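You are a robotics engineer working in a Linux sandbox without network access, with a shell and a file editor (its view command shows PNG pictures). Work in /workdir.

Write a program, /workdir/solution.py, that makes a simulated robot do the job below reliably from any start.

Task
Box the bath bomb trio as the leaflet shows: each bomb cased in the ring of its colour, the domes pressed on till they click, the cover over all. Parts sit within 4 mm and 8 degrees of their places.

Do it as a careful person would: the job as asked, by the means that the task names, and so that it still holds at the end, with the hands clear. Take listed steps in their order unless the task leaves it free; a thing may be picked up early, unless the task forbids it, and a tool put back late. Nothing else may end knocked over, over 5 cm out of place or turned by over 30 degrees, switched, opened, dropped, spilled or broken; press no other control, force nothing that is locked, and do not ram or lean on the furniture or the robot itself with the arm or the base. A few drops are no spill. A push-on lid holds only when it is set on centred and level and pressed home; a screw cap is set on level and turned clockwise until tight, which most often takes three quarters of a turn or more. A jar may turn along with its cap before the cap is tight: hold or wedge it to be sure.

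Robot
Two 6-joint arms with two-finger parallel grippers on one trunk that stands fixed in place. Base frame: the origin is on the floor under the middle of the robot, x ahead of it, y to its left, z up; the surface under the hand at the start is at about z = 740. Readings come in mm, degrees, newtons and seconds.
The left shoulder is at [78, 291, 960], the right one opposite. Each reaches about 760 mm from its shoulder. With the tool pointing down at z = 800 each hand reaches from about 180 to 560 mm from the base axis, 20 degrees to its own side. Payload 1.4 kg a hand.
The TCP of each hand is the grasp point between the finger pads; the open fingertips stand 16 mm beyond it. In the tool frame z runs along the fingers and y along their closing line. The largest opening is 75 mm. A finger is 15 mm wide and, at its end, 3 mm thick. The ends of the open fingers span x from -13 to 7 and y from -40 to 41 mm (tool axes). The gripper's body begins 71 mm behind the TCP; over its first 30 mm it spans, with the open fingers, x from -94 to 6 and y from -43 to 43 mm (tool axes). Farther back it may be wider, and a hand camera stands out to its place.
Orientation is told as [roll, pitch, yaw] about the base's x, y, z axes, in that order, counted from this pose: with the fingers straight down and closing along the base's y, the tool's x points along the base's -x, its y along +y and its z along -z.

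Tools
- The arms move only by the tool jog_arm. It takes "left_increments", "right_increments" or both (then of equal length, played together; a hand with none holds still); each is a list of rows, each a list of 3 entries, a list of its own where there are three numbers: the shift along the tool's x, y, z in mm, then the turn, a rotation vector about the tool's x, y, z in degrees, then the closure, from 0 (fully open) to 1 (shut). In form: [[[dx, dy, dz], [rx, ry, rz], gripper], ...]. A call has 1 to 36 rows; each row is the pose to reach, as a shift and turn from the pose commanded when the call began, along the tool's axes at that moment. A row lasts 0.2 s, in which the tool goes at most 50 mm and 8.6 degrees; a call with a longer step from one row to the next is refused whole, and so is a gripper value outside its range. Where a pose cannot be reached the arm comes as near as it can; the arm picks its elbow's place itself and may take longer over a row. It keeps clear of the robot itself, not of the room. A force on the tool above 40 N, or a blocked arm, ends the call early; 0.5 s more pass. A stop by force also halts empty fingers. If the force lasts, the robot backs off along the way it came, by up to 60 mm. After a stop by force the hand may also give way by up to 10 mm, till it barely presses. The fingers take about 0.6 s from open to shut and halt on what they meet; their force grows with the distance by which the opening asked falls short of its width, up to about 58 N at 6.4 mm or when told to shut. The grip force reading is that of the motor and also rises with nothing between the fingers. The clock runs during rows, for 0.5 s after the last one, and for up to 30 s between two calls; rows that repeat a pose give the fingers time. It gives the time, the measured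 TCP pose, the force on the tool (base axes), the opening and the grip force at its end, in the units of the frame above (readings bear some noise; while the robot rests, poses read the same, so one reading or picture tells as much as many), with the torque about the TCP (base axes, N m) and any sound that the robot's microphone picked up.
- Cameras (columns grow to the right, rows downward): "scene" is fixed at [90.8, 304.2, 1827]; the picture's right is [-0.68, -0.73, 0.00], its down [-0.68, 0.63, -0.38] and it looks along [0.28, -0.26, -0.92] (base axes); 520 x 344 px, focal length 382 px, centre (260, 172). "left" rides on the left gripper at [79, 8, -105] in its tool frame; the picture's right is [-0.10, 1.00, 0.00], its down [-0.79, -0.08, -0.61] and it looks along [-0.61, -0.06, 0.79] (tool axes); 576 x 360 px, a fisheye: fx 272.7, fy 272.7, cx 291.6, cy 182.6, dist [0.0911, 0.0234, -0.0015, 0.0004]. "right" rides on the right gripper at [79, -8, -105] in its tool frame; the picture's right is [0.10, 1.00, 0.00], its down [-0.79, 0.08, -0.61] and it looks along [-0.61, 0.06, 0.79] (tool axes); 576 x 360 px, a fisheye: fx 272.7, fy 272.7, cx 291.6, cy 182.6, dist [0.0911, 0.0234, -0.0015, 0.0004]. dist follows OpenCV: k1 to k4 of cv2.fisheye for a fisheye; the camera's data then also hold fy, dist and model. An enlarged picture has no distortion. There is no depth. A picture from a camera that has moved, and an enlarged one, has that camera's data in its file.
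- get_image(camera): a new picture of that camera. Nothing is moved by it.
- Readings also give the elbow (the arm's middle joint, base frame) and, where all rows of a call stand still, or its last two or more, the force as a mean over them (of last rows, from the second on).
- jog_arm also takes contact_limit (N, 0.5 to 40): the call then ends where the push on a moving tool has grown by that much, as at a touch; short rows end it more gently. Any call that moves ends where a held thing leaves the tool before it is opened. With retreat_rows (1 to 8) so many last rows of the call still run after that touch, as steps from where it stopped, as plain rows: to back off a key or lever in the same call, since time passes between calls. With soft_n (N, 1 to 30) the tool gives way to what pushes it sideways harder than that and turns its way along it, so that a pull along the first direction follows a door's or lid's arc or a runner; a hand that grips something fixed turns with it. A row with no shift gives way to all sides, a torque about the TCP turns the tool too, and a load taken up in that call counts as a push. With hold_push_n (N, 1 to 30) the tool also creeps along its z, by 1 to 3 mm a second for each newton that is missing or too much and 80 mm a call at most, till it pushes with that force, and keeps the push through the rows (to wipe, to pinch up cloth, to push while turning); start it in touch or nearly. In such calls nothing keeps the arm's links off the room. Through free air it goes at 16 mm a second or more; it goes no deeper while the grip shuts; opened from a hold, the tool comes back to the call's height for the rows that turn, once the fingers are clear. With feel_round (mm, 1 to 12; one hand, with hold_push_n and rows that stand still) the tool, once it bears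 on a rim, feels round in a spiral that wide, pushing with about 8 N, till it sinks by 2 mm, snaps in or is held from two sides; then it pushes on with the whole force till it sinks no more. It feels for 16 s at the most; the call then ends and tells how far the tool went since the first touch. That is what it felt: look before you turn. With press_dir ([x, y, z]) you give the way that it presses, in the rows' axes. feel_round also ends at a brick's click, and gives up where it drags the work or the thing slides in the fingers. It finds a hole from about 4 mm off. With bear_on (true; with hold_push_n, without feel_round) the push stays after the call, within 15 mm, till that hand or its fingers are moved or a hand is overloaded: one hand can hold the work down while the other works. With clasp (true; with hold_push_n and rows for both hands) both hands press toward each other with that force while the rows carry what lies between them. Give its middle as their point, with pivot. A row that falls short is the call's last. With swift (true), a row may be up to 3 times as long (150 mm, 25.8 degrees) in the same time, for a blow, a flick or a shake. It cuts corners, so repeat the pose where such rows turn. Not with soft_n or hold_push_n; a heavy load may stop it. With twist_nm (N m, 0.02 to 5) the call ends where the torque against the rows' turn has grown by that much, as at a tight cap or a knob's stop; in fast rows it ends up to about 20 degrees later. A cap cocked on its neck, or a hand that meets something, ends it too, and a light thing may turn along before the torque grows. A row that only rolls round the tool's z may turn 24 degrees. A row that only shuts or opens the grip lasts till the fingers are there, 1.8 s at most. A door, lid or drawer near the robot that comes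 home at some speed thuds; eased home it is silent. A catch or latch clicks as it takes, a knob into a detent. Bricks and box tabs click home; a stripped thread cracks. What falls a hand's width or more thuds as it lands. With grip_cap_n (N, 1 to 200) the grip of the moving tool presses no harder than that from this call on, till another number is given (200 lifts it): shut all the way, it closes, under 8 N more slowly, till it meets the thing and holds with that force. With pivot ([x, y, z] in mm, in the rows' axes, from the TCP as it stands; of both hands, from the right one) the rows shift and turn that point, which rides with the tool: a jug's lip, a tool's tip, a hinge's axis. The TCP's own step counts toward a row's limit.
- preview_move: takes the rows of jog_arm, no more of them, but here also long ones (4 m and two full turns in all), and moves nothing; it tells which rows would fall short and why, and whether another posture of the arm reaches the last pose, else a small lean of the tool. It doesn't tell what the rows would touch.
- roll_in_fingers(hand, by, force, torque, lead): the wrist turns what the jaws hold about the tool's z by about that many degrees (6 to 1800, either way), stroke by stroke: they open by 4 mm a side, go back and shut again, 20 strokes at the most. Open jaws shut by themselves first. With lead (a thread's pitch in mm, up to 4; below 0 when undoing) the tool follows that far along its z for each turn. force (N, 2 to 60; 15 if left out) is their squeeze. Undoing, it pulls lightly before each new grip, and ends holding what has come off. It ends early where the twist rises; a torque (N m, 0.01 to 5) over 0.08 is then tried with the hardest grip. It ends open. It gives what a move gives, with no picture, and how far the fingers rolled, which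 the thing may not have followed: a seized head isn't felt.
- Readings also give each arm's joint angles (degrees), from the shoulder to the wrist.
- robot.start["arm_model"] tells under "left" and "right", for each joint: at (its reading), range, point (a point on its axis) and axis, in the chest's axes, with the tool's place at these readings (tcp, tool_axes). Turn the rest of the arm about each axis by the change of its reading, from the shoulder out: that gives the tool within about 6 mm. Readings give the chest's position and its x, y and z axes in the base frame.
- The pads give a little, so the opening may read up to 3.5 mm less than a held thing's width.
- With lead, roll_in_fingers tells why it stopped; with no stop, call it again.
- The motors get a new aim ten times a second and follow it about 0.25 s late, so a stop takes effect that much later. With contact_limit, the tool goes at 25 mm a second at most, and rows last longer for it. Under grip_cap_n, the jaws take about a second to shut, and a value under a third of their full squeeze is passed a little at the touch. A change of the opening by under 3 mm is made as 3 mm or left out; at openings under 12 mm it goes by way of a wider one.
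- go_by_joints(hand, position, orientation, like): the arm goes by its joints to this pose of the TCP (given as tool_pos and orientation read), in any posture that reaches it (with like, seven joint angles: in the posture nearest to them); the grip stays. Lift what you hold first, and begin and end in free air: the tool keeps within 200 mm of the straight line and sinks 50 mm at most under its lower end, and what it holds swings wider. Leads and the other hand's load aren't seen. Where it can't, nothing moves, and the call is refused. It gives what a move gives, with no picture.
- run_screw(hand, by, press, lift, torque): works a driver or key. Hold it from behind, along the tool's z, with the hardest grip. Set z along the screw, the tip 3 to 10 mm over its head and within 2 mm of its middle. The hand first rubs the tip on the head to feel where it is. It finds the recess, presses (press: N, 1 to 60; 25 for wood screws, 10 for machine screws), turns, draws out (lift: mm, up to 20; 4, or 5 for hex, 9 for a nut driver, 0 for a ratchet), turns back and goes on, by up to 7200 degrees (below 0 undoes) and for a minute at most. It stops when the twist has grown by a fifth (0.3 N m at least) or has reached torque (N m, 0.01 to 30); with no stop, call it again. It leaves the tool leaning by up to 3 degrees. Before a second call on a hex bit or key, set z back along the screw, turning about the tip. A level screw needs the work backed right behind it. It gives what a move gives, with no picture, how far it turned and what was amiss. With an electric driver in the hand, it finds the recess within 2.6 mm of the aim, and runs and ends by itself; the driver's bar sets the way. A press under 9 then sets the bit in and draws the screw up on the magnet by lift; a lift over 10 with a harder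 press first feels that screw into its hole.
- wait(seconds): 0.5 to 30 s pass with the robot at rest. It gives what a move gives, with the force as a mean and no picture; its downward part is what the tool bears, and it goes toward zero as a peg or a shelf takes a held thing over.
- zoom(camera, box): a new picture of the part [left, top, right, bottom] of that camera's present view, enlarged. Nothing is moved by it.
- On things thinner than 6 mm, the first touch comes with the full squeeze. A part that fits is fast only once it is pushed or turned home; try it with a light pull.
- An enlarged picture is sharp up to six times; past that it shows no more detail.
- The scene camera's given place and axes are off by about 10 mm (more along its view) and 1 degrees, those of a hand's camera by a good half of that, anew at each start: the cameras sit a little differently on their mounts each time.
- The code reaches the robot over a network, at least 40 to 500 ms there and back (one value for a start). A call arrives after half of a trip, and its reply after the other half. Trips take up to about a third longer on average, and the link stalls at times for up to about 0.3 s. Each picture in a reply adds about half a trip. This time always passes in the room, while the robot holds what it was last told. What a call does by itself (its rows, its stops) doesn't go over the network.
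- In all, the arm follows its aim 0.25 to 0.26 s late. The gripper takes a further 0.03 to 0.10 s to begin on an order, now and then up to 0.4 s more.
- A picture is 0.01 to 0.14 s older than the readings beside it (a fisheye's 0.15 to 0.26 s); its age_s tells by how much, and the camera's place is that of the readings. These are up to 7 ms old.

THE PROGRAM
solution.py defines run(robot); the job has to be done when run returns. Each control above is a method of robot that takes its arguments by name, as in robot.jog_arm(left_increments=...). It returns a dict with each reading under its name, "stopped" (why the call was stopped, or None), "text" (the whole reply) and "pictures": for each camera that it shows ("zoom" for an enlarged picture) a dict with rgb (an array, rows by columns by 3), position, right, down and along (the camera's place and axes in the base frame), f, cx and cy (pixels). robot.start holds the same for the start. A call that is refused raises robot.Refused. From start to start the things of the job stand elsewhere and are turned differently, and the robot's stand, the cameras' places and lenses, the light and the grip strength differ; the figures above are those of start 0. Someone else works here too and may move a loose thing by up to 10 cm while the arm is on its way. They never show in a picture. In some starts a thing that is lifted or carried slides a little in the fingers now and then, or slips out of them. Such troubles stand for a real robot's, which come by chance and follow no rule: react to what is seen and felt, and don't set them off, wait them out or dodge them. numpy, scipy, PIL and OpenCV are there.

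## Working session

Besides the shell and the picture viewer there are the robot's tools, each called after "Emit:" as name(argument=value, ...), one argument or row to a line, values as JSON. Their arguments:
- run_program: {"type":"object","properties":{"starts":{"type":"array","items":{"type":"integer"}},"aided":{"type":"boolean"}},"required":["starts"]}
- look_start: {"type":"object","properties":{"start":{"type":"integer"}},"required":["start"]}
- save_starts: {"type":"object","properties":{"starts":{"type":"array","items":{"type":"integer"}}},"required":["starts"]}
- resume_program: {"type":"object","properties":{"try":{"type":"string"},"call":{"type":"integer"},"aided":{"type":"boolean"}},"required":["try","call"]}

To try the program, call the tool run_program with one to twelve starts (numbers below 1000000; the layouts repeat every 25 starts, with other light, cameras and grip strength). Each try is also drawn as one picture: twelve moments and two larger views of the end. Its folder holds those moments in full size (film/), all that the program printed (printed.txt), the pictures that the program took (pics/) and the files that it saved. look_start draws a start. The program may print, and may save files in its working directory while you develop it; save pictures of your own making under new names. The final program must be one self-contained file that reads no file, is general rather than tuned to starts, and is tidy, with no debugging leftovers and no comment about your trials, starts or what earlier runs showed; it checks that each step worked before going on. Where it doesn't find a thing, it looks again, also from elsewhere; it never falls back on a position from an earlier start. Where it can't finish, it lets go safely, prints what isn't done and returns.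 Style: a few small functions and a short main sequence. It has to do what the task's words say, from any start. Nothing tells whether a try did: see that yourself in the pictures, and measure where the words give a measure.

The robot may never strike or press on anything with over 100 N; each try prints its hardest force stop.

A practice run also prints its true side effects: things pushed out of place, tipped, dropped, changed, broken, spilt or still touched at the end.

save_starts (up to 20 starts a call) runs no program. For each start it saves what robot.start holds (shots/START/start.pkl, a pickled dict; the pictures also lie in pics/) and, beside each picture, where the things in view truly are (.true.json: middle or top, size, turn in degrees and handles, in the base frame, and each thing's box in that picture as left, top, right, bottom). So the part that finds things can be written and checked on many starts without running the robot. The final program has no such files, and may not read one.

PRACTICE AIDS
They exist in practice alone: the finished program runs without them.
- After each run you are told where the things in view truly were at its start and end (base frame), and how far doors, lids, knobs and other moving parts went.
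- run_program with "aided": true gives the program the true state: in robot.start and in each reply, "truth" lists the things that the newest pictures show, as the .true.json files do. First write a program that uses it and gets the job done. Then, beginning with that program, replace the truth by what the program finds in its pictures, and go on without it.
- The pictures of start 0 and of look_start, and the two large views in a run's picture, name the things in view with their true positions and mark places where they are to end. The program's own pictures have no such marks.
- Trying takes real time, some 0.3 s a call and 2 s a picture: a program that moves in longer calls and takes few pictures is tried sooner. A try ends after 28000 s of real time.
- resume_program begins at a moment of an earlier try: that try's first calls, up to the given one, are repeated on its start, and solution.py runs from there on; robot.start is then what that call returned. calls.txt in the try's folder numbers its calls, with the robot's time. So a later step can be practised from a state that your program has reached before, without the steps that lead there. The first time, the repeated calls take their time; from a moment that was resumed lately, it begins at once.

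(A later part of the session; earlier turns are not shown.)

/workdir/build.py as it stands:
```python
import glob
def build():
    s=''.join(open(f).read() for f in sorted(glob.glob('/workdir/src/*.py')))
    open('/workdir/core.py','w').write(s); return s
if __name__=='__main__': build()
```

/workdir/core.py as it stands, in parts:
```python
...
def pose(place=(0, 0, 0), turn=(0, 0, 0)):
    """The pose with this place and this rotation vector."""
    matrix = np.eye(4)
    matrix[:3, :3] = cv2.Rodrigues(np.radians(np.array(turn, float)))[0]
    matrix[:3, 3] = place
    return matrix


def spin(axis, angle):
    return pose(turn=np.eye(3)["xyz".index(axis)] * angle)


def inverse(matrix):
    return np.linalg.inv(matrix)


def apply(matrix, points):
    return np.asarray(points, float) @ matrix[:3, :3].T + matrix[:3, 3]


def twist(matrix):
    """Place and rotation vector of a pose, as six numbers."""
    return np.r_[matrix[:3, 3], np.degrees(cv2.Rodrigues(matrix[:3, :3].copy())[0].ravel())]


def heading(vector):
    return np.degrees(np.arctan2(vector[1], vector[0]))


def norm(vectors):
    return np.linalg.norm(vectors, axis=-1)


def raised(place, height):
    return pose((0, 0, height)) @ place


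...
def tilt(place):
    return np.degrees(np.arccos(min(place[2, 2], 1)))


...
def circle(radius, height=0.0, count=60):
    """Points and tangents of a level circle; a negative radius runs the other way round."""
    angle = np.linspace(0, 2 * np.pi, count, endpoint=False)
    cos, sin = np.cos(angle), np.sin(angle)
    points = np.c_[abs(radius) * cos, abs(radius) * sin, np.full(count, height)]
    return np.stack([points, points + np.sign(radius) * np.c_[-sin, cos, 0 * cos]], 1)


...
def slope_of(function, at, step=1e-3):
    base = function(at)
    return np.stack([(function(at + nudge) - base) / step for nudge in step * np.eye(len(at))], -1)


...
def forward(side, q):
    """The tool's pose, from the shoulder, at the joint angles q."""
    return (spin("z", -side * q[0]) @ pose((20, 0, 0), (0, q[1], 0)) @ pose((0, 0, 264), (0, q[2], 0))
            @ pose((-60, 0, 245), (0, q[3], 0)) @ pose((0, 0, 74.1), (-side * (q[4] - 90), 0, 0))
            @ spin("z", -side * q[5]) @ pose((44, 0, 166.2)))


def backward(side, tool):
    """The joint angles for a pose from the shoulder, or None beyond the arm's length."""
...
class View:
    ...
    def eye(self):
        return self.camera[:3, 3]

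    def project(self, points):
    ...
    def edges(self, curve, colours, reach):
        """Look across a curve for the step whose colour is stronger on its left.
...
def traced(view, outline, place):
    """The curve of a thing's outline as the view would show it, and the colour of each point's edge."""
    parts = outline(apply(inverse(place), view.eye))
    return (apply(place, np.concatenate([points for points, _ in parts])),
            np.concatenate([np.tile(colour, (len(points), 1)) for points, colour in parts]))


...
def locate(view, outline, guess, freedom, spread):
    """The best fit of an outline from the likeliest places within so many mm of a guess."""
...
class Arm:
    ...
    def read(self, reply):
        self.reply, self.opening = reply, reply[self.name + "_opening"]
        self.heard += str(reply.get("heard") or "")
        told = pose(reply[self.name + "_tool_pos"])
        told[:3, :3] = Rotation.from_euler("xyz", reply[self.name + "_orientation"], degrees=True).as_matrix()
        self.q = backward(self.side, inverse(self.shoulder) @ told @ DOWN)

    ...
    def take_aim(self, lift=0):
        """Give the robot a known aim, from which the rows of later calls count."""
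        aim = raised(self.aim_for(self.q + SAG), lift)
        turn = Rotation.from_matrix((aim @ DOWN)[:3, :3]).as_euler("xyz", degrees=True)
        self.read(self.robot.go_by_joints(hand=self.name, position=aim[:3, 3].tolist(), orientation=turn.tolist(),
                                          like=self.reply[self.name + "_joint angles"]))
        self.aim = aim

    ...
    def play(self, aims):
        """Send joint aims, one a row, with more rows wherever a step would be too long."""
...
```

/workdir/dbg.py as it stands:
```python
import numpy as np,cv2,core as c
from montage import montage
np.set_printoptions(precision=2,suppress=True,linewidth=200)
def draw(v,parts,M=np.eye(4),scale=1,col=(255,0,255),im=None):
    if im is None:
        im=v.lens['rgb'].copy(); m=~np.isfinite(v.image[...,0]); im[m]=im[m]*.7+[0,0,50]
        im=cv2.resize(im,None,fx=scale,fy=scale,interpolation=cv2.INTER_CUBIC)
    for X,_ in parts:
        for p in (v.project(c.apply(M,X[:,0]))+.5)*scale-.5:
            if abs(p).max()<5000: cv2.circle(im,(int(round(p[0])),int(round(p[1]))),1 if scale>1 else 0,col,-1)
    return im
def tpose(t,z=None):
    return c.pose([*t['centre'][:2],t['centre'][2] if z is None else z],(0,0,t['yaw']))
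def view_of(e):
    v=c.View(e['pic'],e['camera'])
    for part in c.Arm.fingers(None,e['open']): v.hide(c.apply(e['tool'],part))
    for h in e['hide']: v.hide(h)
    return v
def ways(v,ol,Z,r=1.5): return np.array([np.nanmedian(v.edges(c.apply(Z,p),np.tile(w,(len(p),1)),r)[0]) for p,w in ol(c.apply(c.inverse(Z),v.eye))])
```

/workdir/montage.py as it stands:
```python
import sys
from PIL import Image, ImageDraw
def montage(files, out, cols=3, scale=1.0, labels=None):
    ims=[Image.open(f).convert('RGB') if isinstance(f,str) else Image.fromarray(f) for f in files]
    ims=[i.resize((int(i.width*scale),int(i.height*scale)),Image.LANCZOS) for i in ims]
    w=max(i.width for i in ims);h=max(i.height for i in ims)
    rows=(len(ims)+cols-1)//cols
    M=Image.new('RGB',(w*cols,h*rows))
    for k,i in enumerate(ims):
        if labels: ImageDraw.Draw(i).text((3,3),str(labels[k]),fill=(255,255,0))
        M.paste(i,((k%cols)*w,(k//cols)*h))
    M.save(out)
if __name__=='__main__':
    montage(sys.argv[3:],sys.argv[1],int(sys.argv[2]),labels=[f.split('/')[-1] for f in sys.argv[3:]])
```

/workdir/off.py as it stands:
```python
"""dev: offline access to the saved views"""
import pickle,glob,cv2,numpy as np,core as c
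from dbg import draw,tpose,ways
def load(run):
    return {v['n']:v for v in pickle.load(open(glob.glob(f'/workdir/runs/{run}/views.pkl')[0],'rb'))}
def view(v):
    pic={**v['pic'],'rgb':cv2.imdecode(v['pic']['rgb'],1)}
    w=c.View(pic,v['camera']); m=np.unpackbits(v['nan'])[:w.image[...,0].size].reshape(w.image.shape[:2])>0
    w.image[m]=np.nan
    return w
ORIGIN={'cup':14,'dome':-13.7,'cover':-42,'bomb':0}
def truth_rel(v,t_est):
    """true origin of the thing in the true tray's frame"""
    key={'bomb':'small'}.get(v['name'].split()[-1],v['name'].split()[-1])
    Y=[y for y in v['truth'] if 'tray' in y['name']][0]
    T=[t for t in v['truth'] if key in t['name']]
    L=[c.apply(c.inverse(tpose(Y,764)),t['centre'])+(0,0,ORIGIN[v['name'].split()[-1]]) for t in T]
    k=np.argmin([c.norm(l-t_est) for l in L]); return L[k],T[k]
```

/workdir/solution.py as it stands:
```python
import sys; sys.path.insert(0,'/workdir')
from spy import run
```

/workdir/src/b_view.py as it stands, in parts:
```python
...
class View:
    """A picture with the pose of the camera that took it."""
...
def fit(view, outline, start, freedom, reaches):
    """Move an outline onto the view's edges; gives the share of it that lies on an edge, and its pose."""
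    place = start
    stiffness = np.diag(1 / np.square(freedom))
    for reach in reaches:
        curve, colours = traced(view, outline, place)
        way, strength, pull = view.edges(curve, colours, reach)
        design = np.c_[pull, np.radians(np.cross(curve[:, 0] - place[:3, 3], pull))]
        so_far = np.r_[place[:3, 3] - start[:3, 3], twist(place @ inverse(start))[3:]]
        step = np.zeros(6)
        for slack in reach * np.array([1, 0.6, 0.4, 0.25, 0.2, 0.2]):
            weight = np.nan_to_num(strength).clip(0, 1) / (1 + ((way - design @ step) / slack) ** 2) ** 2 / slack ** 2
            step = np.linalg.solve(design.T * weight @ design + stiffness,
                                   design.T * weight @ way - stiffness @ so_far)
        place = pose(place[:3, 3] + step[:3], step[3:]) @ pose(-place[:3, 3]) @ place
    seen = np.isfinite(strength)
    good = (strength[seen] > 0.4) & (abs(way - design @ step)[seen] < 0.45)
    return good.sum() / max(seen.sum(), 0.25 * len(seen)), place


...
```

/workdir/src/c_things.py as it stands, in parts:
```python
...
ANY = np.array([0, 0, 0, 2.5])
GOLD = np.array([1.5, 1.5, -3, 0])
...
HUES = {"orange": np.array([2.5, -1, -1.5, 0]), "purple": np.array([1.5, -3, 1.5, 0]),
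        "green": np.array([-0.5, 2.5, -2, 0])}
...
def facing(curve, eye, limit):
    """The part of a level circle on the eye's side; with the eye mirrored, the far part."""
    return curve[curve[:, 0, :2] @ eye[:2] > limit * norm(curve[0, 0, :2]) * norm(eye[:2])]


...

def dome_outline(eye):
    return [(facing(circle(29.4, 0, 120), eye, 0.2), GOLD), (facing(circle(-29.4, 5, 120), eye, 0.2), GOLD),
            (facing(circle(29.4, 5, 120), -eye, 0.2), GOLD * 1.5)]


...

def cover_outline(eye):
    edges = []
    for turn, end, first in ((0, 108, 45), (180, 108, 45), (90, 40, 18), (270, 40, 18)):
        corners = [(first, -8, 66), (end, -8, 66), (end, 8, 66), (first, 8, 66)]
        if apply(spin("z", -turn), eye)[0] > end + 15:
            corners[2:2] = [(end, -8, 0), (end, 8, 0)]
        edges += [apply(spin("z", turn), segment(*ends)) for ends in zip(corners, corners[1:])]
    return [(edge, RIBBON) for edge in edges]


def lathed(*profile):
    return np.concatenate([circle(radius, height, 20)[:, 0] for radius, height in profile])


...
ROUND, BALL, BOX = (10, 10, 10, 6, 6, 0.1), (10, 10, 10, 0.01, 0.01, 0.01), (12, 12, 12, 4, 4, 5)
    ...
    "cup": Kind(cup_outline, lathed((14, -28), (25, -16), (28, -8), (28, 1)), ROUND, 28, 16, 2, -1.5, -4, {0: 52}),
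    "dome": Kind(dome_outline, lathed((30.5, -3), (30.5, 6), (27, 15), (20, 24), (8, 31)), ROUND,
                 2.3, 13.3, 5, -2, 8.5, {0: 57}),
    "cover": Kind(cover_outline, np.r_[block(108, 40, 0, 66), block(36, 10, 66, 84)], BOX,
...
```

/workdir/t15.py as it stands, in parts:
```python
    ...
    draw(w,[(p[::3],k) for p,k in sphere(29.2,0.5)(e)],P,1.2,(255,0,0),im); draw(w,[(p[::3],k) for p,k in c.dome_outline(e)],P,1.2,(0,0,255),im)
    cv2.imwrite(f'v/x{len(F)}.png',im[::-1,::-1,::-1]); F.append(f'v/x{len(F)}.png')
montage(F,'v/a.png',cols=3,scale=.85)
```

```bash
cd /workdir; python3 - <<'E'
s=open('src/c_things.py').read()
old=s[s.index("def dome_outline"):s.index("def cover_outline")]
new='''def silhouette(radius, eye):
    """The edge of a ball round the origin, as an eye sees it."""
    share = radius / norm(eye)
    toward = spin("z", heading(eye)) @ spin("y", np.degrees(np.arccos(eye[2] / norm(eye))))
    return apply(toward, circle(radius * np.sqrt(1 - share ** 2), radius * share, 90))


def dome_outline(eye):
    top = silhouette(29.6, eye - (0, 0, 4.5))
    return [(facing(circle(29.8, 0.7, 120), eye, 0.2), GOLD), (facing(circle(-29.6, 5.6, 120), eye, 0.2), GOLD),
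            (facing(circle(29.7, 6, 60), -eye, 0.2), GOLD * 2), (top[top[:, 0, 2] > 2] + (0, 0, 4.5), ANY * 1.5)]


def bomb_outline(colour):
    return lambda eye: [(silhouette(22.45, eye), HUES[colour])]


'''
s=s.replace(old,new)
s=s.replace('''lathed((30.5, -3), (30.5, 6), (27, 15), (20, 24), (8, 31)), ROUND,
                 2.3, 13.3, 5, -2, 8.5, {0: 57}),''','''lathed((31, -1), (31, 8), (27, 18), (20, 27), (8, 34)), ROUND,
                 0, 11, 5, -2, 9.5, {0: 57}),''')
open('src/c_things.py','w').write(s)
E
python3 build.py; cat > t17.py <<'E'
from off import *
import sys
for run in sys.argv[1:]:
    V=load(run)
    for n,v in V.items():
        if v['name']=='dome' and (v['who']=='measure' or v['g']>.5):
            w=view(v); o='%s %d %s op%.1f old%.2f'%(run[-2:],n,'H' if v['held'] else ' ',v['open'],v['g'])
            for sq in ((1,.96) if v['held'] else (1,)):
                g,P=c.locate(w,lambda e:[(C*(1,sq,1),k) for C,k in c.dome_outline(e)],c.raised(v['guess'],-2),c.ROUND,v['spread'])
                o+=' | %.2f t%.1f'%(g,c.tilt(P))
                if n+1 in V and V[n+1]['name']=='tray':
                    tray=V[n+1]['P']; est=(c.inverse(tray)@P)[:3,3]
                    tr,T=truth_rel(v,est); d=tray[:3,:3]@(est-tr+(0,0,2.3)); d=c.spin('z',-c.heading(P[:3,3]-w.eye))[:3,:3]@d
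                    o+='/%d %s'%(T['tilt'],d.round(1))
                else: o+=' z%.1f'%P[2,3]
            print(o)
E
python3 t17.py 021_start0 021_start21
```

```text
t0 21   op75.0 old0.85 | 0.84 t1.6 z746.9
t0 25   op75.0 old0.97 | 0.92 t0.3 z743.5
t0 31   op75.0 old0.81 | 0.78 t0.6 z742.2
t0 37   op75.0 old0.85 | 0.76 t0.2 z752.1
t0 120   op75.0 old0.63 | 0.75 t0.9 z746.3
t0 121   op75.0 old0.68 | 0.85 t0.2 z746.1
t0 122   op75.0 old0.73 | 0.84 t0.3 z746.2
t0 123 H op54.3 old0.94 | 0.86 t2.0 z772.3 | 0.89 t0.4 z775.6
t0 124 H op54.3 old0.84 | 0.74 t2.0/0 [ 4.5  0.3 -4.3] | 0.76 t0.2/0 [ 0.6  0.2 -0.8]
t0 126 H op56.7 old0.84 | 0.80 t0.2/0 [ 0.1  0.1 -0.1] | 0.84 t1.3/0 [-3.   0.1  2.6]
t0 128 H op56.7 old0.84 | 0.88 t0.3/0 [-0.7  0.4  0.5] | 0.88 t0.8/0 [-3.1  0.5  2.5]
t0 130   op74.8 old0.64 | 0.77 t6.4/6 [-1.5  0.5 -0.5]
t0 132   op74.8 old0.58 | 0.70 t6.2 z777.5
t0 133   op74.8 old0.64 | 0.78 t6.6 z778.0
t0 134   op74.8 old0.72 | 0.81 t6.8 z778.1
t0 135   op74.8 old0.72 | 0.81 t6.7 z777.9
t0 136 H op58.2 old0.76 | 0.77 t7.0 z807.4 | 0.82 t8.2 z810.5
t0 137 H op58.2 old0.78 | 0.79 t0.3/0 [-0.5  0.5  0.6] | 0.81 t1.4/0 [-3.9  0.6  3.2]
t0 139 H op58.2 old0.86 | 0.79 t0.1/0 [-0.1 -0.2 -0.2] | 0.85 t1.3/0 [-3.7 -0.2  2.6]
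t0 141 H op58.2 old0.84 | 0.82 t0.4/1 [0.2 0.2 0.2] | 0.86 t0.8/1 [-2.9  0.3  2.6]
t0 143   op73.4 old0.71 | 0.80 t7.0/7 [-1.2  1.3 -0.5]
t0 145   op73.4 old0.61 | 0.72 t6.6 z777.4
t0 146   op73.4 old0.75 | 0.80 t6.8 z778.0
t0 147   op73.4 old0.73 | 0.75 t7.0 z777.8
t0 148 H op56.8 old0.83 | 0.77 t6.7 z808.0 | 0.78 t7.9 z811.1
t0 149 H op56.8 old0.68 | 0.77 t0.6/0 [-0.7  0.1  1.4] | 0.77 t1.7/0 [-3.7  0.4  3.2]
t0 151 H op56.8 old0.88 | 0.83 t0.1/0 [-0.9  0.4  0.7] | 0.84 t1.4/0 [-4.6  0.3  3.4]
t0 153 H op56.8 old0.77 | 0.88 t0.2/0 [-0.5  0.6  0.5] | 0.89 t1.0/0 [-3.3  0.5  2.6]
t0 155   op74.9 old0.62 | 0.69 t0.1/0 [-0.5  0.6  0.5]
t0 158   op74.9 old0.49 | 0.63 t0.4 z775.9
t0 159   op74.9 old0.57 | 0.74 t0.3 z776.3
t0 160   op74.9 old0.58 | 0.70 t0.1 z775.6
t0 161   op74.9 old0.57 | 0.72 t0.2 z775.7
t0 162 H op56.4 old0.79 | 0.72 t0.3 z805.3 | 0.69 t1.8 z809.1
t0 163 H op56.4 old0.82 | 0.76 t0.6/1 [-0.6  0.1  0.2] | 0.72 t1.3/1 [-3.9  0.1  3.7]
t0 165 H op56.4 old0.78 | 0.72 t0.8/1 [-0.2 -0.2  0.4] | 0.67 t1.3/1 [-3.6 -0.2  4. ]
t0 167 H op56.4 old0.70 | 0.84 t1.2/1 [ 0.3  0.5 -0.2] | 0.75 t0.3/1 [-1.5  0.5  1.7]
t0 169   op75.0 old0.56 | 0.71 t0.2/0 [-0.6  0.3 -0.2]
t0 171   op75.0 old0.57 | 0.68 t0.2 z775.3
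t0 172   op74.9 old0.58 | 0.69 t0.2/0 [-0.1  0.9 -0.3]
t0 174   op74.9 old0.65 | 0.71 t0.8 z747.3
t0 175   op74.9 old0.72 | 0.85 t0.7 z747.3
t0 176   op74.9 old0.74 | 0.84 t0.8 z746.9
t0 177 H op54.7 old0.94 | 0.88 t1.9 z774.3 | 0.88 t0.3 z777.7
t0 178 H op54.7 old0.82 | 0.76 t1.4/0 [ 2.6  0.1 -2.1] | 0.75 t0.1/0 [-0.1  0.4  0.3]
t0 180 H op56.7 old0.79 | 0.81 t0.1/0 [-0.6  0.5  0.3] | 0.82 t2.2/0 [-3.3  0.9  2.5]
t0 182 H op56.7 old0.72 | 0.79 t0.7/1 [0.7 0.7 0.3] | 0.80 t2.2/1 [-2.2  1.   2.7]
t0 184   op74.8 old0.71 | 0.79 t0.4/0 [ 0.7  0.2 -0. ]
t0 186   op74.8 old0.71 | 0.79 t0.5 z775.0
t0 187   op75.0 old0.71 | 0.80 t0.7/0 [ 0.2 -0.4 -0.1]
t0 189   op75.0 old0.67 | 0.69 t1.2 z749.3
t0 190   op75.0 old0.79 | 0.87 t1.4 z749.1
t0 191   op75.0 old0.67 | 0.76 t1.3 z749.4
t0 192 H op55.3 old0.84 | 0.77 t2.4 z775.7 | 0.91 t0.8 z779.1
t0 193 H op55.3 old0.94 | 0.83 t0.8/1 [ 3.7 -0.9 -3.5] | 0.83 t0.8/1 [ 0.2 -0.9 -0.2]
t0 195 H op58.0 old0.97 | 0.89 t0.9/1 [-0.6 -0.3  0.5] | 0.89 t2.6/1 [-4.  -0.3  3.7]
t0 197 H op58.0 old0.75 | 0.79 t0.3/1 [ 0.4  0.  -0.5] | 0.79 t1.4/1 [-2.5  0.2  2. ]
t0 199 H op58.0 old0.72 | 0.78 t0.1/1 [ 0.  -0.6 -0.3] | 0.77 t1.8/1 [-2.7 -0.3  2.1]
t0 201   op72.9 old0.79 | 0.85 t0.3/0 [ 0.2 -0.4  0.3]
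t0 203   op72.9 old0.75 | 0.82 t0.3 z775.0
21 30   op75.0 old0.97 | 0.92 t0.3 z740.8
21 34   op75.0 old0.77 | 0.74 t1.6 z746.0
21 36   op75.0 old0.72 | 0.75 t0.5 z740.9
21 40   op75.0 old0.97 | 0.91 t1.8 z747.1
21 42   op75.0 old0.65 | 0.71 t2.4 z753.2
21 135   op75.0 old0.61 | 0.71 t0.9 z745.6
21 136   op75.0 old0.66 | 0.79 t0.1 z746.0
21 137   op75.0 old0.70 | 0.82 t0.3 z746.1
21 138 H op54.8 old0.72 | 0.78 t2.3 z770.7 | 0.82 t0.5 z774.1
21 139 H op54.8 old0.80 | 0.69 t1.3/1 [ 2.5 -0.2 -2.5] | 0.74 t0.7/1 [-0.4 -0.4  0.2]
21 141 H op57.3 old0.58 | 0.69 t0.6/0 [-0.1  0.3 -0. ] | 0.69 t2.2/0 [-3.4  0.4  3.1]
21 143 H op57.3 old0.56 | 0.68 t0.5/1 [-0.5 -0.3 -0.2] | 0.72 t1.8/1 [-3.2 -0.5  2.2]
21 145 H op57.3 old0.55 | 0.66 t0.6/1 [-0.1 -0.1  0.2] | 0.69 t2.3/1 [-2.9 -0.4  2.6]
21 147 H op57.3 old0.59 | 0.72 t0.4/1 [0.1 0.4 0.3] | 0.66 t1.9/1 [-2.6  0.1  2.7]
21 149   op75.0 old0.52 | 0.59 t0.7/0 [-0.4  0.1  0.9]
21 151   op75.0 old0.48 | 0.57 t0.7 z776.3
21 152   op74.8 old0.54 | 0.57 t0.7/0 [-0.7  1.2  0.8]
21 154   op75.0 old0.70 | 0.78 t0.8 z749.1
21 155   op75.0 old0.76 | 0.92 t0.7 z749.1
21 156   op75.0 old0.79 | 0.92 t0.5 z749.0
21 157   op75.0 old0.81 | 0.92 t0.4 z749.2
21 158   op75.0 old0.76 | 0.90 t0.6 z749.0
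21 159 H op52.7 old0.99 | 0.91 t1.8 z782.5 | 0.88 t0.6 z786.1
21 160 H op52.7 old0.92 | 0.83 t2.3/1 [ 4.6 -0.4 -4.3] | 0.87 t0.8/1 [ 0.7 -0.3 -0.8]
21 162 H op54.4 old0.89 | 0.87 t0.6/1 [0.  0.2 0.1] | 0.84 t2.3/1 [-2.8  0.5  2.6]
21 164 H op53.8 old0.78 | 0.83 t0.9/1 [1.1 0.3 0.2] | 0.85 t2.5/1 [-2.3  0.6  2.9]
21 166 H op53.5 old0.79 | 0.82 t1.0/1 [-0.2 -0.1 -0.2] | 0.85 t2.9/1 [-3.8  0.1  2.6]
21 168 H op53.5 old0.78 | 0.83 t0.9/1 [-0.3  0.3  0.1] | 0.86 t2.8/1 [-3.9  0.5  2.9]
21 170   op75.0 old0.70 | 0.82 t0.2/0 [-0.1 -0.5  0. ]
21 172   op74.8 old0.64 | 0.72 t0.7 z775.0
```

```bash
cd /workdir; cat rec.py | head -40; ls runs/*/*.pkl | head -40; sed -n 1,40p mv2.py
```

```text
"""dev: records the robot's calls and pictures"""
import pickle,numpy as np
class Rec:
    def __init__(s,robot):
        s.robot=robot; s.start=robot.start; s.Refused=robot.Refused; s.truth={}; s.log=[]; s.note(robot.start); s.last=[]
    def note(s,r):
        s.last=r.get('truth',[])
        for t in s.last: s.truth[t['name'],tuple(t['centre'])]=t
    def __getattr__(s,n):
        def f(**k):
            r=getattr(s.robot,n)(**k); s.note(r); s.log.append((n,k,{a:b for a,b in r.items() if a!='pictures'})); return r
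        return f
runs/005_start22/log.pkl
runs/005_start3/log.pkl
runs/007_start22/res.pkl
runs/008_start12/pnp.pkl
runs/008_start12/pnp2.pkl
runs/008_start12/res.pkl
runs/008_start16/pnp.pkl
runs/008_start16/pnp2.pkl
runs/008_start16/res.pkl
runs/008_start7/pnp.pkl
runs/008_start7/pnp2.pkl
runs/008_start7/res.pkl
runs/008_start8/pnp.pkl
runs/008_start8/pnp2.pkl
runs/008_start8/res.pkl
runs/009_start0/res.pkl
runs/009_start1/res.pkl
runs/009_start11/res.pkl
runs/009_start13/res.pkl
runs/009_start17/res.pkl
runs/009_start18/res.pkl
runs/009_start20/res.pkl
runs/009_start23/res.pkl
runs/009_start24/res.pkl
runs/009_start3/res.pkl
runs/009_start5/res.pkl
runs/009_start7/res.pkl
runs/010_start0/res.pkl
runs/010_start2/res.pkl
runs/012_start20/res.pkl
runs/012_start7/res.pkl
runs/013_start0/res.pkl
runs/013_start13/res.pkl
runs/013_start20/res.pkl
runs/013_start7/res.pkl
runs/014_start0/res.pkl
runs/015_start0/res.pkl
runs/015_start0/state.pkl
runs/016_start0/res.pkl
runs/016_start0/state.pkl
from dbg import *
import pickle,glob,sys
D={}
for f in sorted(glob.glob(f'runs/{sys.argv[1]}_*/res.pkl')):
    M=pickle.load(open(f,'rb'))[-1]
    for h in c.SIDE: D[f[14:16],h[0]]=[m for m in M if m[0]==h and m[2] is not None and abs(m[3]-m[2]).max()<3.5]
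S=lambda a:np.sin(np.radians(a))
for j in range(6):
  print('joint',j+1)
  for k,M in D.items():
    q=np.array([m[2] for m in M]); d=np.array([m[2]-m[1] for m in M])[:,j]; e=np.array([m[3]-m[2] for m in M])[:,j]; s=np.sign(d)
    l4=(240*S(q[:,1:4].sum(1))*.5)/100; l3=(245*S(q[:,1]+q[:,2]-14))/100+l4*.7; l2=264*S(q[:,1])/100+l3*.7
    L=[0*l2,l2,l3,l4,0*l2,0*l2][j]; L=L-[0,2.5,2.5,.3,0,0][j]
    o=[]
    for m in (abs(d)>2.5,(abs(d)>.15)&(abs(d)<2.5)):
        X=np.c_[np.ones(len(d)),s,L,L*s][m]; co=np.linalg.lstsq(X,e[m],rcond=None)[0]; o+=[m.sum(),co,(e[m]-X@co).std().round(2)]
    if j in(1,2,3) or k[1]=='l': print('  ',k,*o)
```

```bash
cd /workdir; cat > t18.py <<'E'
from dbg import *
import pickle
from scipy.spatial.transform import Rotation
for run in ('005_start22','005_start3'):
  L=pickle.load(open(f'runs/{run}/log.pkl','rb'))
  print(len(L),set(l[0] for l in L))
  for h,side in c.SIDE.items():
    sh=c.pose((60,300*side,960)); aim=None; E=[];T=[]
    def told(p,o):
        P=c.pose(p); P[:3,:3]=Rotation.from_euler('xyz',o,degrees=True).as_matrix(); return P@c.DOWN
    for n,k,r in L:
        if n=='go_by_joints' and k['hand']==h: aim=told(k['position'],k['orientation'])
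        elif n=='jog_arm' and k.get(h+'_increments') and aim is not None:
            row=k[h+'_increments'][-1]; aim=aim@c.pose(row[0],row[1])
        else: continue
        if r.get('stopped'): aim=None; continue
        q=c.backward(side,c.inverse(sh)@told(r[h+'_tool_pos'],r[h+'_orientation'])); a=c.backward(side,c.inverse(sh)@aim)
        if q is None or a is None: continue
        P=c.forward(side,q)
        J=c.slope_of(lambda x:np.r_[c.forward(side,x)[:3,3]/1000,np.radians(c.twist(c.forward(side,x)@c.inverse(P))[3:])],q)*57.2958
        E.append(a-q); T.append(J.T@np.r_[r[h+'_force'],r[h+'_ft_torque']])
    E=np.array(E);T=np.array(T)
    if len(E)>4:
        print(run,h,len(E))
        for j in range(6):
            co=np.polyfit(E[:,j],T[:,j],1); print('  ',j,co,(T[:,j]-np.polyval(co,E[:,j])).std().round(3),E[:,j].std().round(2))
E
python3 t18.py
```

```text
Traceback (most recent call last):
  File "/workdir/t18.py", line 6, in <module>
    print(len(L),set(l[0] for l in L))
                 ~~~^^^^^^^^^^^^^^^^^
TypeError: unhashable type: 'numpy.ndarray'
```

```bash
cd /workdir; python3 - <<'E'
import pickle
L=pickle.load(open('runs/005_start22/log.pkl','rb'))
print(len(L)); print(L[3])
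E
cat runs/021_start0/calls.txt | sed -n '5,9p' | cut -c1-600; ls runs/021_start0 | grep -v "^d[0-9]"; grep -l "Rec(" *.py old/*
```

```text
2
5 10.9 s get_image
6 14.7 s jog_arm
7 14.9 s get_image
8 19.2 s jog_arm
9 19.5 s get_image
calls.txt
film
film.png
log.txt
pics
printed.txt
solution.py
views.pklTraceback (most recent call last):
  File "<stdin>", line 3, in <module>
IndexError: list index out of range
grep: old/src1: Is a directory
```

```bash
cd /workdir; cat > expk.py <<'E'
from dbg import *
def run(robot):
    rng=np.random.default_rng(0); out=open('log.txt','w')
    for h in c.SIDE:
        arm=c.Arm(robot,h); arm.take_aim(); E=[];T=[]; q0=arm.q.copy(); q0[3]-=12
        for k in range(24):
            a=q0+rng.uniform(-4,4,6); arm.play([a,a,a]); q=arm.q; r=arm.reply; P=c.forward(arm.side,q)
            J=c.slope_of(lambda x:np.r_[c.forward(arm.side,x)[:3,3]/1000,np.radians(c.twist(c.forward(arm.side,x)@c.inverse(P))[3:])],q)*57.2958
            E.append(a-q); T.append(J.T@np.r_[r[h+'_force'],r[h+'_ft_torque']])
        E=np.array(E);T=np.array(T)
        for j in range(6):
            co=np.polyfit(E[:,j],T[:,j],1); print(h,j,co.round(3),(T[:,j]-np.polyval(co,E[:,j])).std().round(3),E[:,j].std().round(2),file=out)
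    out.close()
E
cp solution.py dev_solution.py; printf "import sys; sys.path.insert(0,'/workdir')\nfrom expk import run\n" > solution.py
```

```text
(no output)
```

Emit:
run_program(
  starts=[0,21],
  aided=true,
)

```text
start 0: the program ran to its end; ended at 73 s after 50 calls; force stops 0; side effects: none; picture: runs/022_start0/film.png
truly, at the start (base frame, mm): gift tray middle [363.0, -28.0, 755.0], turned -154.0 degrees; case cup middle [295.0, 159.0, 760.0], turned 153.0 degrees; small bath bomb middle [576.0, 327.0, 762.0], turned 104.0 degrees; case cup middle [345.0, 434.0, 757.0], turned 153.0 degrees; small bath bomb middle [444.0, 347.0, 768.0], turned 59.0 degrees; case cup middle [309.0, 319.0, 760.0], turned 38.0 degrees; small bath bomb middle [399.0, 180.0, 772.0], turned -90.0 degrees; ribboned cover middle [552.0, -366.0, 788.0], turned -170.0 degrees; case dome middle [327.0, -163.0, 762.0], turned 105.0 degrees; case dome middle [307.0, -260.0, 762.0], turned 80.0 degrees; case dome middle [352.0, -363.0, 762.0], turned 115.0 degrees; bath bomb board middle [399.0, -10.0, 747.0], turned -90.0 degrees; bath bomb leaflet middle [697.0, 21.0, 873.0], turned -85.0 degrees
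truly, at the end (base frame, mm): gift tray middle [363.0, -28.0, 755.0], turned -154.0 degrees; case cup middle [295.0, 159.0, 760.0], turned 153.0 degrees; small bath bomb middle [576.0, 327.0, 762.0], turned 104.0 degrees; case cup middle [345.0, 434.0, 757.0], turned 153.0 degrees; small bath bomb middle [444.0, 347.0, 768.0], turned 59.0 degrees; case cup middle [309.0, 319.0, 760.0], turned 38.0 degrees; small bath bomb middle [399.0, 180.0, 772.0], turned -90.0 degrees; ribboned cover middle [552.0, -366.0, 788.0], turned -170.0 degrees; case dome middle [327.0, -163.0, 762.0], turned 105.0 degrees; case dome middle [307.0, -260.0, 762.0], turned 80.0 degrees; case dome middle [352.0, -363.0, 762.0], turned 115.0 degrees; bath bomb board middle [399.0, -10.0, 747.0], turned -90.0 degrees; bath bomb leaflet middle [697.0, 21.0, 873.0], turned -85.0 degrees

start 21: the program ran to its end; ended at 66 s after 50 calls; force stops 0; side effects: none; picture: runs/022_start21/film.png
truly, at the start (base frame, mm): gift tray middle [374.0, 37.0, 755.0], turned 0.0 degrees; case cup middle [542.0, 113.0, 760.0], turned -174.0 degrees; small bath bomb middle [541.0, 396.0, 768.0], turned 31.0 degrees; case cup middle [451.0, 410.0, 760.0], turned -21.0 degrees; small bath bomb middle [353.0, 428.0, 768.0], turned -179.0 degrees; case cup middle [575.0, 466.0, 754.0], turned 171.0 degrees; small bath bomb middle [399.0, 125.0, 768.0], turned -162.0 degrees; ribboned cover middle [512.0, -242.0, 788.0], turned -92.0 degrees; case dome middle [283.0, -94.0, 762.0], turned -29.0 degrees; case dome middle [288.0, -245.0, 762.0], turned -41.0 degrees; case dome middle [473.0, -455.0, 756.0], turned 44.0 degrees; bath bomb board middle [391.0, 45.0, 747.0],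 turned -90.0 degrees
truly, at the end (base frame, mm): gift tray middle [374.0, 37.0, 755.0], turned 0.0 degrees; case cup middle [542.0, 113.0, 760.0], turned -174.0 degrees; small bath bomb middle [541.0, 396.0, 768.0], turned 31.0 degrees; case cup middle [451.0, 410.0, 760.0], turned -21.0 degrees; small bath bomb middle [353.0, 428.0, 768.0], turned -179.0 degrees; case cup middle [575.0, 466.0, 754.0], turned 171.0 degrees; small bath bomb middle [399.0, 125.0, 768.0], turned -162.0 degrees; ribboned cover middle [512.0, -242.0, 788.0], turned -92.0 degrees; case dome middle [283.0, -94.0, 762.0], turned -29.0 degrees; case dome middle [288.0, -245.0, 762.0], turned -41.0 degrees; case dome middle [473.0, -455.0, 756.0], turned 44.0 degrees; bath bomb board middle [391.0, 45.0, 747.0], turned -90.0 degrees; bath bomb leaflet middle [730.0, 17.0, 873.0], turned -87.0 degrees
```

```bash
cd /workdir; cp dev_solution.py solution.py; paste runs/022_start0/log.txt runs/022_start21/log.txt
```

```text
left 0 [-0.74 -0.04] 0.229 0.33	left 0 [-0.67 -0.01] 0.171 0.4
left 1 [-0.14 -0.09] 0.758 1.01	left 1 [-0.17 -0.05] 0.694 1.08
left 2 [-1.51  0.15] 0.711 0.87	left 2 [-1.23 -0.14] 1.039 0.87
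left 3 [-0.18 -0.11] 0.971 1.12	left 3 [-0.18 -0.18] 1.073 1.04
left 4 [-0.08  0.06] 0.199 0.93	left 4 [-0.09  0.07] 0.175 0.71
left 5 [-0.14 -0.01] 0.084 0.82	left 5 [-0.12 -0.01] 0.07 0.84
right 0 [-0.75  0.01] 0.25 0.36	right 0 [-0.77 -0.01] 0.213 0.4
right 1 [-0.06  0.17] 0.885 1.17	right 1 [0.02 0.17] 0.722 0.97
right 2 [-1.6 -0.2] 0.801 0.94	right 2 [-1.59  0.31] 0.829 0.91
right 3 [0.21 0.13] 1.156 0.98	right 3 [0.05 0.05] 1.049 1.25
right 4 [-0.09  0.02] 0.142 1.01	right 4 [-0.04  0.02] 0.189 0.95
right 5 [-0.11 -0.01] 0.122 0.74	right 5 [-0.04  0.  ] 0.088 0.8
```

```bash
cd /workdir; cat > diag.py <<'E'
"""python3 diag.py run n,n,.. [cols scale]: refit saved views, edge points green (good), yellow (weak), red (off)"""
from off import *
from montage import montage
import sys
V=load(sys.argv[1]); F=[];Ls=[]
for n in map(int,sys.argv[2].split(',')):
    v=V[n]; w=view(v); ol=c.tray_outline if v['name']=='tray' else c.KINDS[v['name']].outline
    fr=c.BOX if v['name']=='tray' else c.KINDS[v['name']].freedom
    g,P=c.locate(w,ol,v['guess'],fr,v['spread'])
    C,col=c.traced(w,ol,P); way,s,_=w.edges(C,col,1)
    im=draw(w,[],P,1)
    for p,a,b in zip(w.project(C[:,0]),way,s):
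        if np.isfinite(b): cv2.circle(im,tuple(int(round(x)) for x in p),1,(255,255,0) if b<=.4 else (0,255,0) if abs(a)<.45 else (255,0,0),-1)
    cv2.imwrite(f'v/x{len(F)}.png',im[::-1,::-1,::-1]); F.append(f'v/x{len(F)}.png'); Ls.append('%d %s %.2f'%(n,v['name'],g))
montage(F,'v/a.png',cols=int(sys.argv[3]) if len(sys.argv)>3 else 3,scale=float(sys.argv[4]) if len(sys.argv)>4 else .8,labels=Ls)
E
python3 diag.py 021_start0 129,150,156,173,200,118 3 0.8
```

```text
(no output)
```

View /workdir/v/a.png

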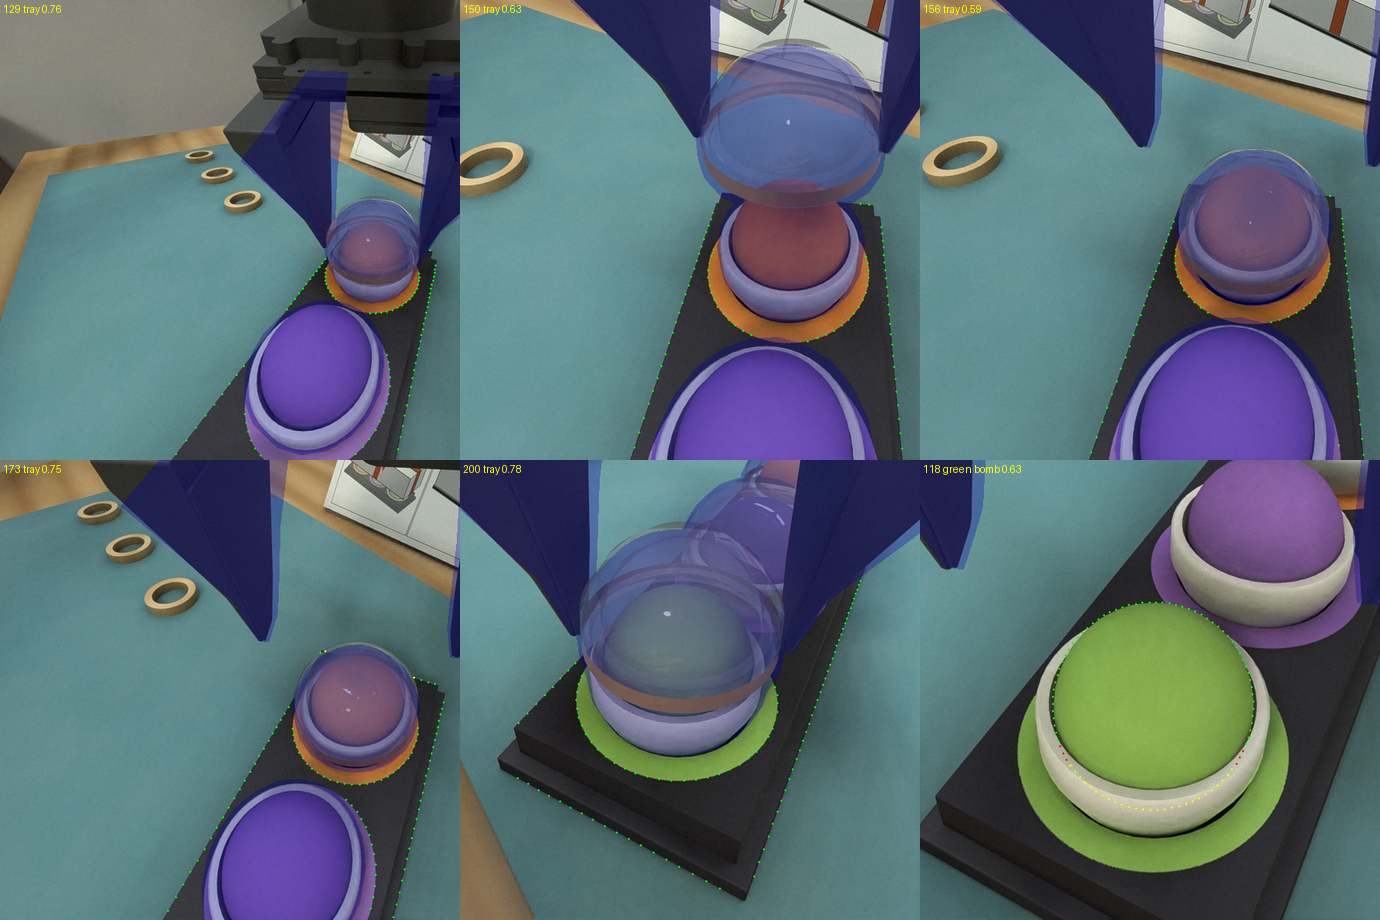

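```bash
cd /workdir; sed -i 's/max(seen.sum(), 0.25 \* len(seen))/max(seen.sum(), 50)/' src/b_view.py; python3 build.py; cat > t19.py <<'E'
from off import *
import sys
for run in sys.argv[1:]:
    V=load(run)
    for n,v in V.items():
        if v['name']=='tray' and n-1 in V and V[n-1]['name']=='dome' and V[n-1]['held']:
            w=c.View({**v['pic'],'rgb':cv2.imdecode(v['pic']['rgb'],1)},v['camera'])
            rel=(c.inverse(v['P'])@V[n-1]['P'])[:3,3]; x=round(rel[0]/68)*68
            if rel[2]<28: continue
            g,P=c.fit(w,c.cup_outline,v['P']@c.pose((x,0,16)),(3,3,.01,.01,.01,.01),(3,2,1.5,1,1))
            est=(c.inverse(v['P'])@P)[:3,3]; tr,T=truth_rel({**v,'name':'cup'},est)
            print(run,n,'h%d'%rel[2],'%.2f'%g,est[:2].round(1),tr[:2].round(1))
E
python3 t19.py 021_start0 021_start21; python3 diag.py 021_start21 151,152,143 3 0.9
```

```text
021_start0 125 h61 0.50 [-67.5   0.3] [-67.5   0.7]
021_start0 127 h36 0.52 [-67.6   0.3] [-67.5   0.7]
021_start0 138 h64 0.56 [-67.8   0.3] [-67.5   0.7]
021_start0 140 h35 0.49 [-67.8   0.3] [-67.5   0.7]
021_start0 150 h62 0.54 [-68.2   0.2] [-68.4   1.1]
021_start0 152 h35 0.51 [-68.2   0.3] [-68.4   1.1]
021_start0 164 h61 0.48 [-69.   0.] [-68.9   0.2]
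021_start0 166 h36 0.49 [-69.  -0.] [-68.9   0.2]
021_start0 179 h63 0.51 [0.  0.1] [0.4 0.9]
021_start0 181 h37 0.51 [-0.  0.] [0.4 0.9]
021_start0 194 h62 0.60 [68.1 -0.5] [68.4 -1.1]
021_start0 196 h38 0.57 [68.1 -0.5] [68.4 -1.1]
021_start21 140 h61 0.56 [-68.6   0.4] [-68.   0.]
021_start21 142 h37 0.52 [-68.6   0.4] [-68.   0.]
021_start21 161 h67 0.52 [-1.4  0.9] [-2.  1.]
021_start21 163 h42 0.50 [-1.3  1. ] [-2.  1.]
```

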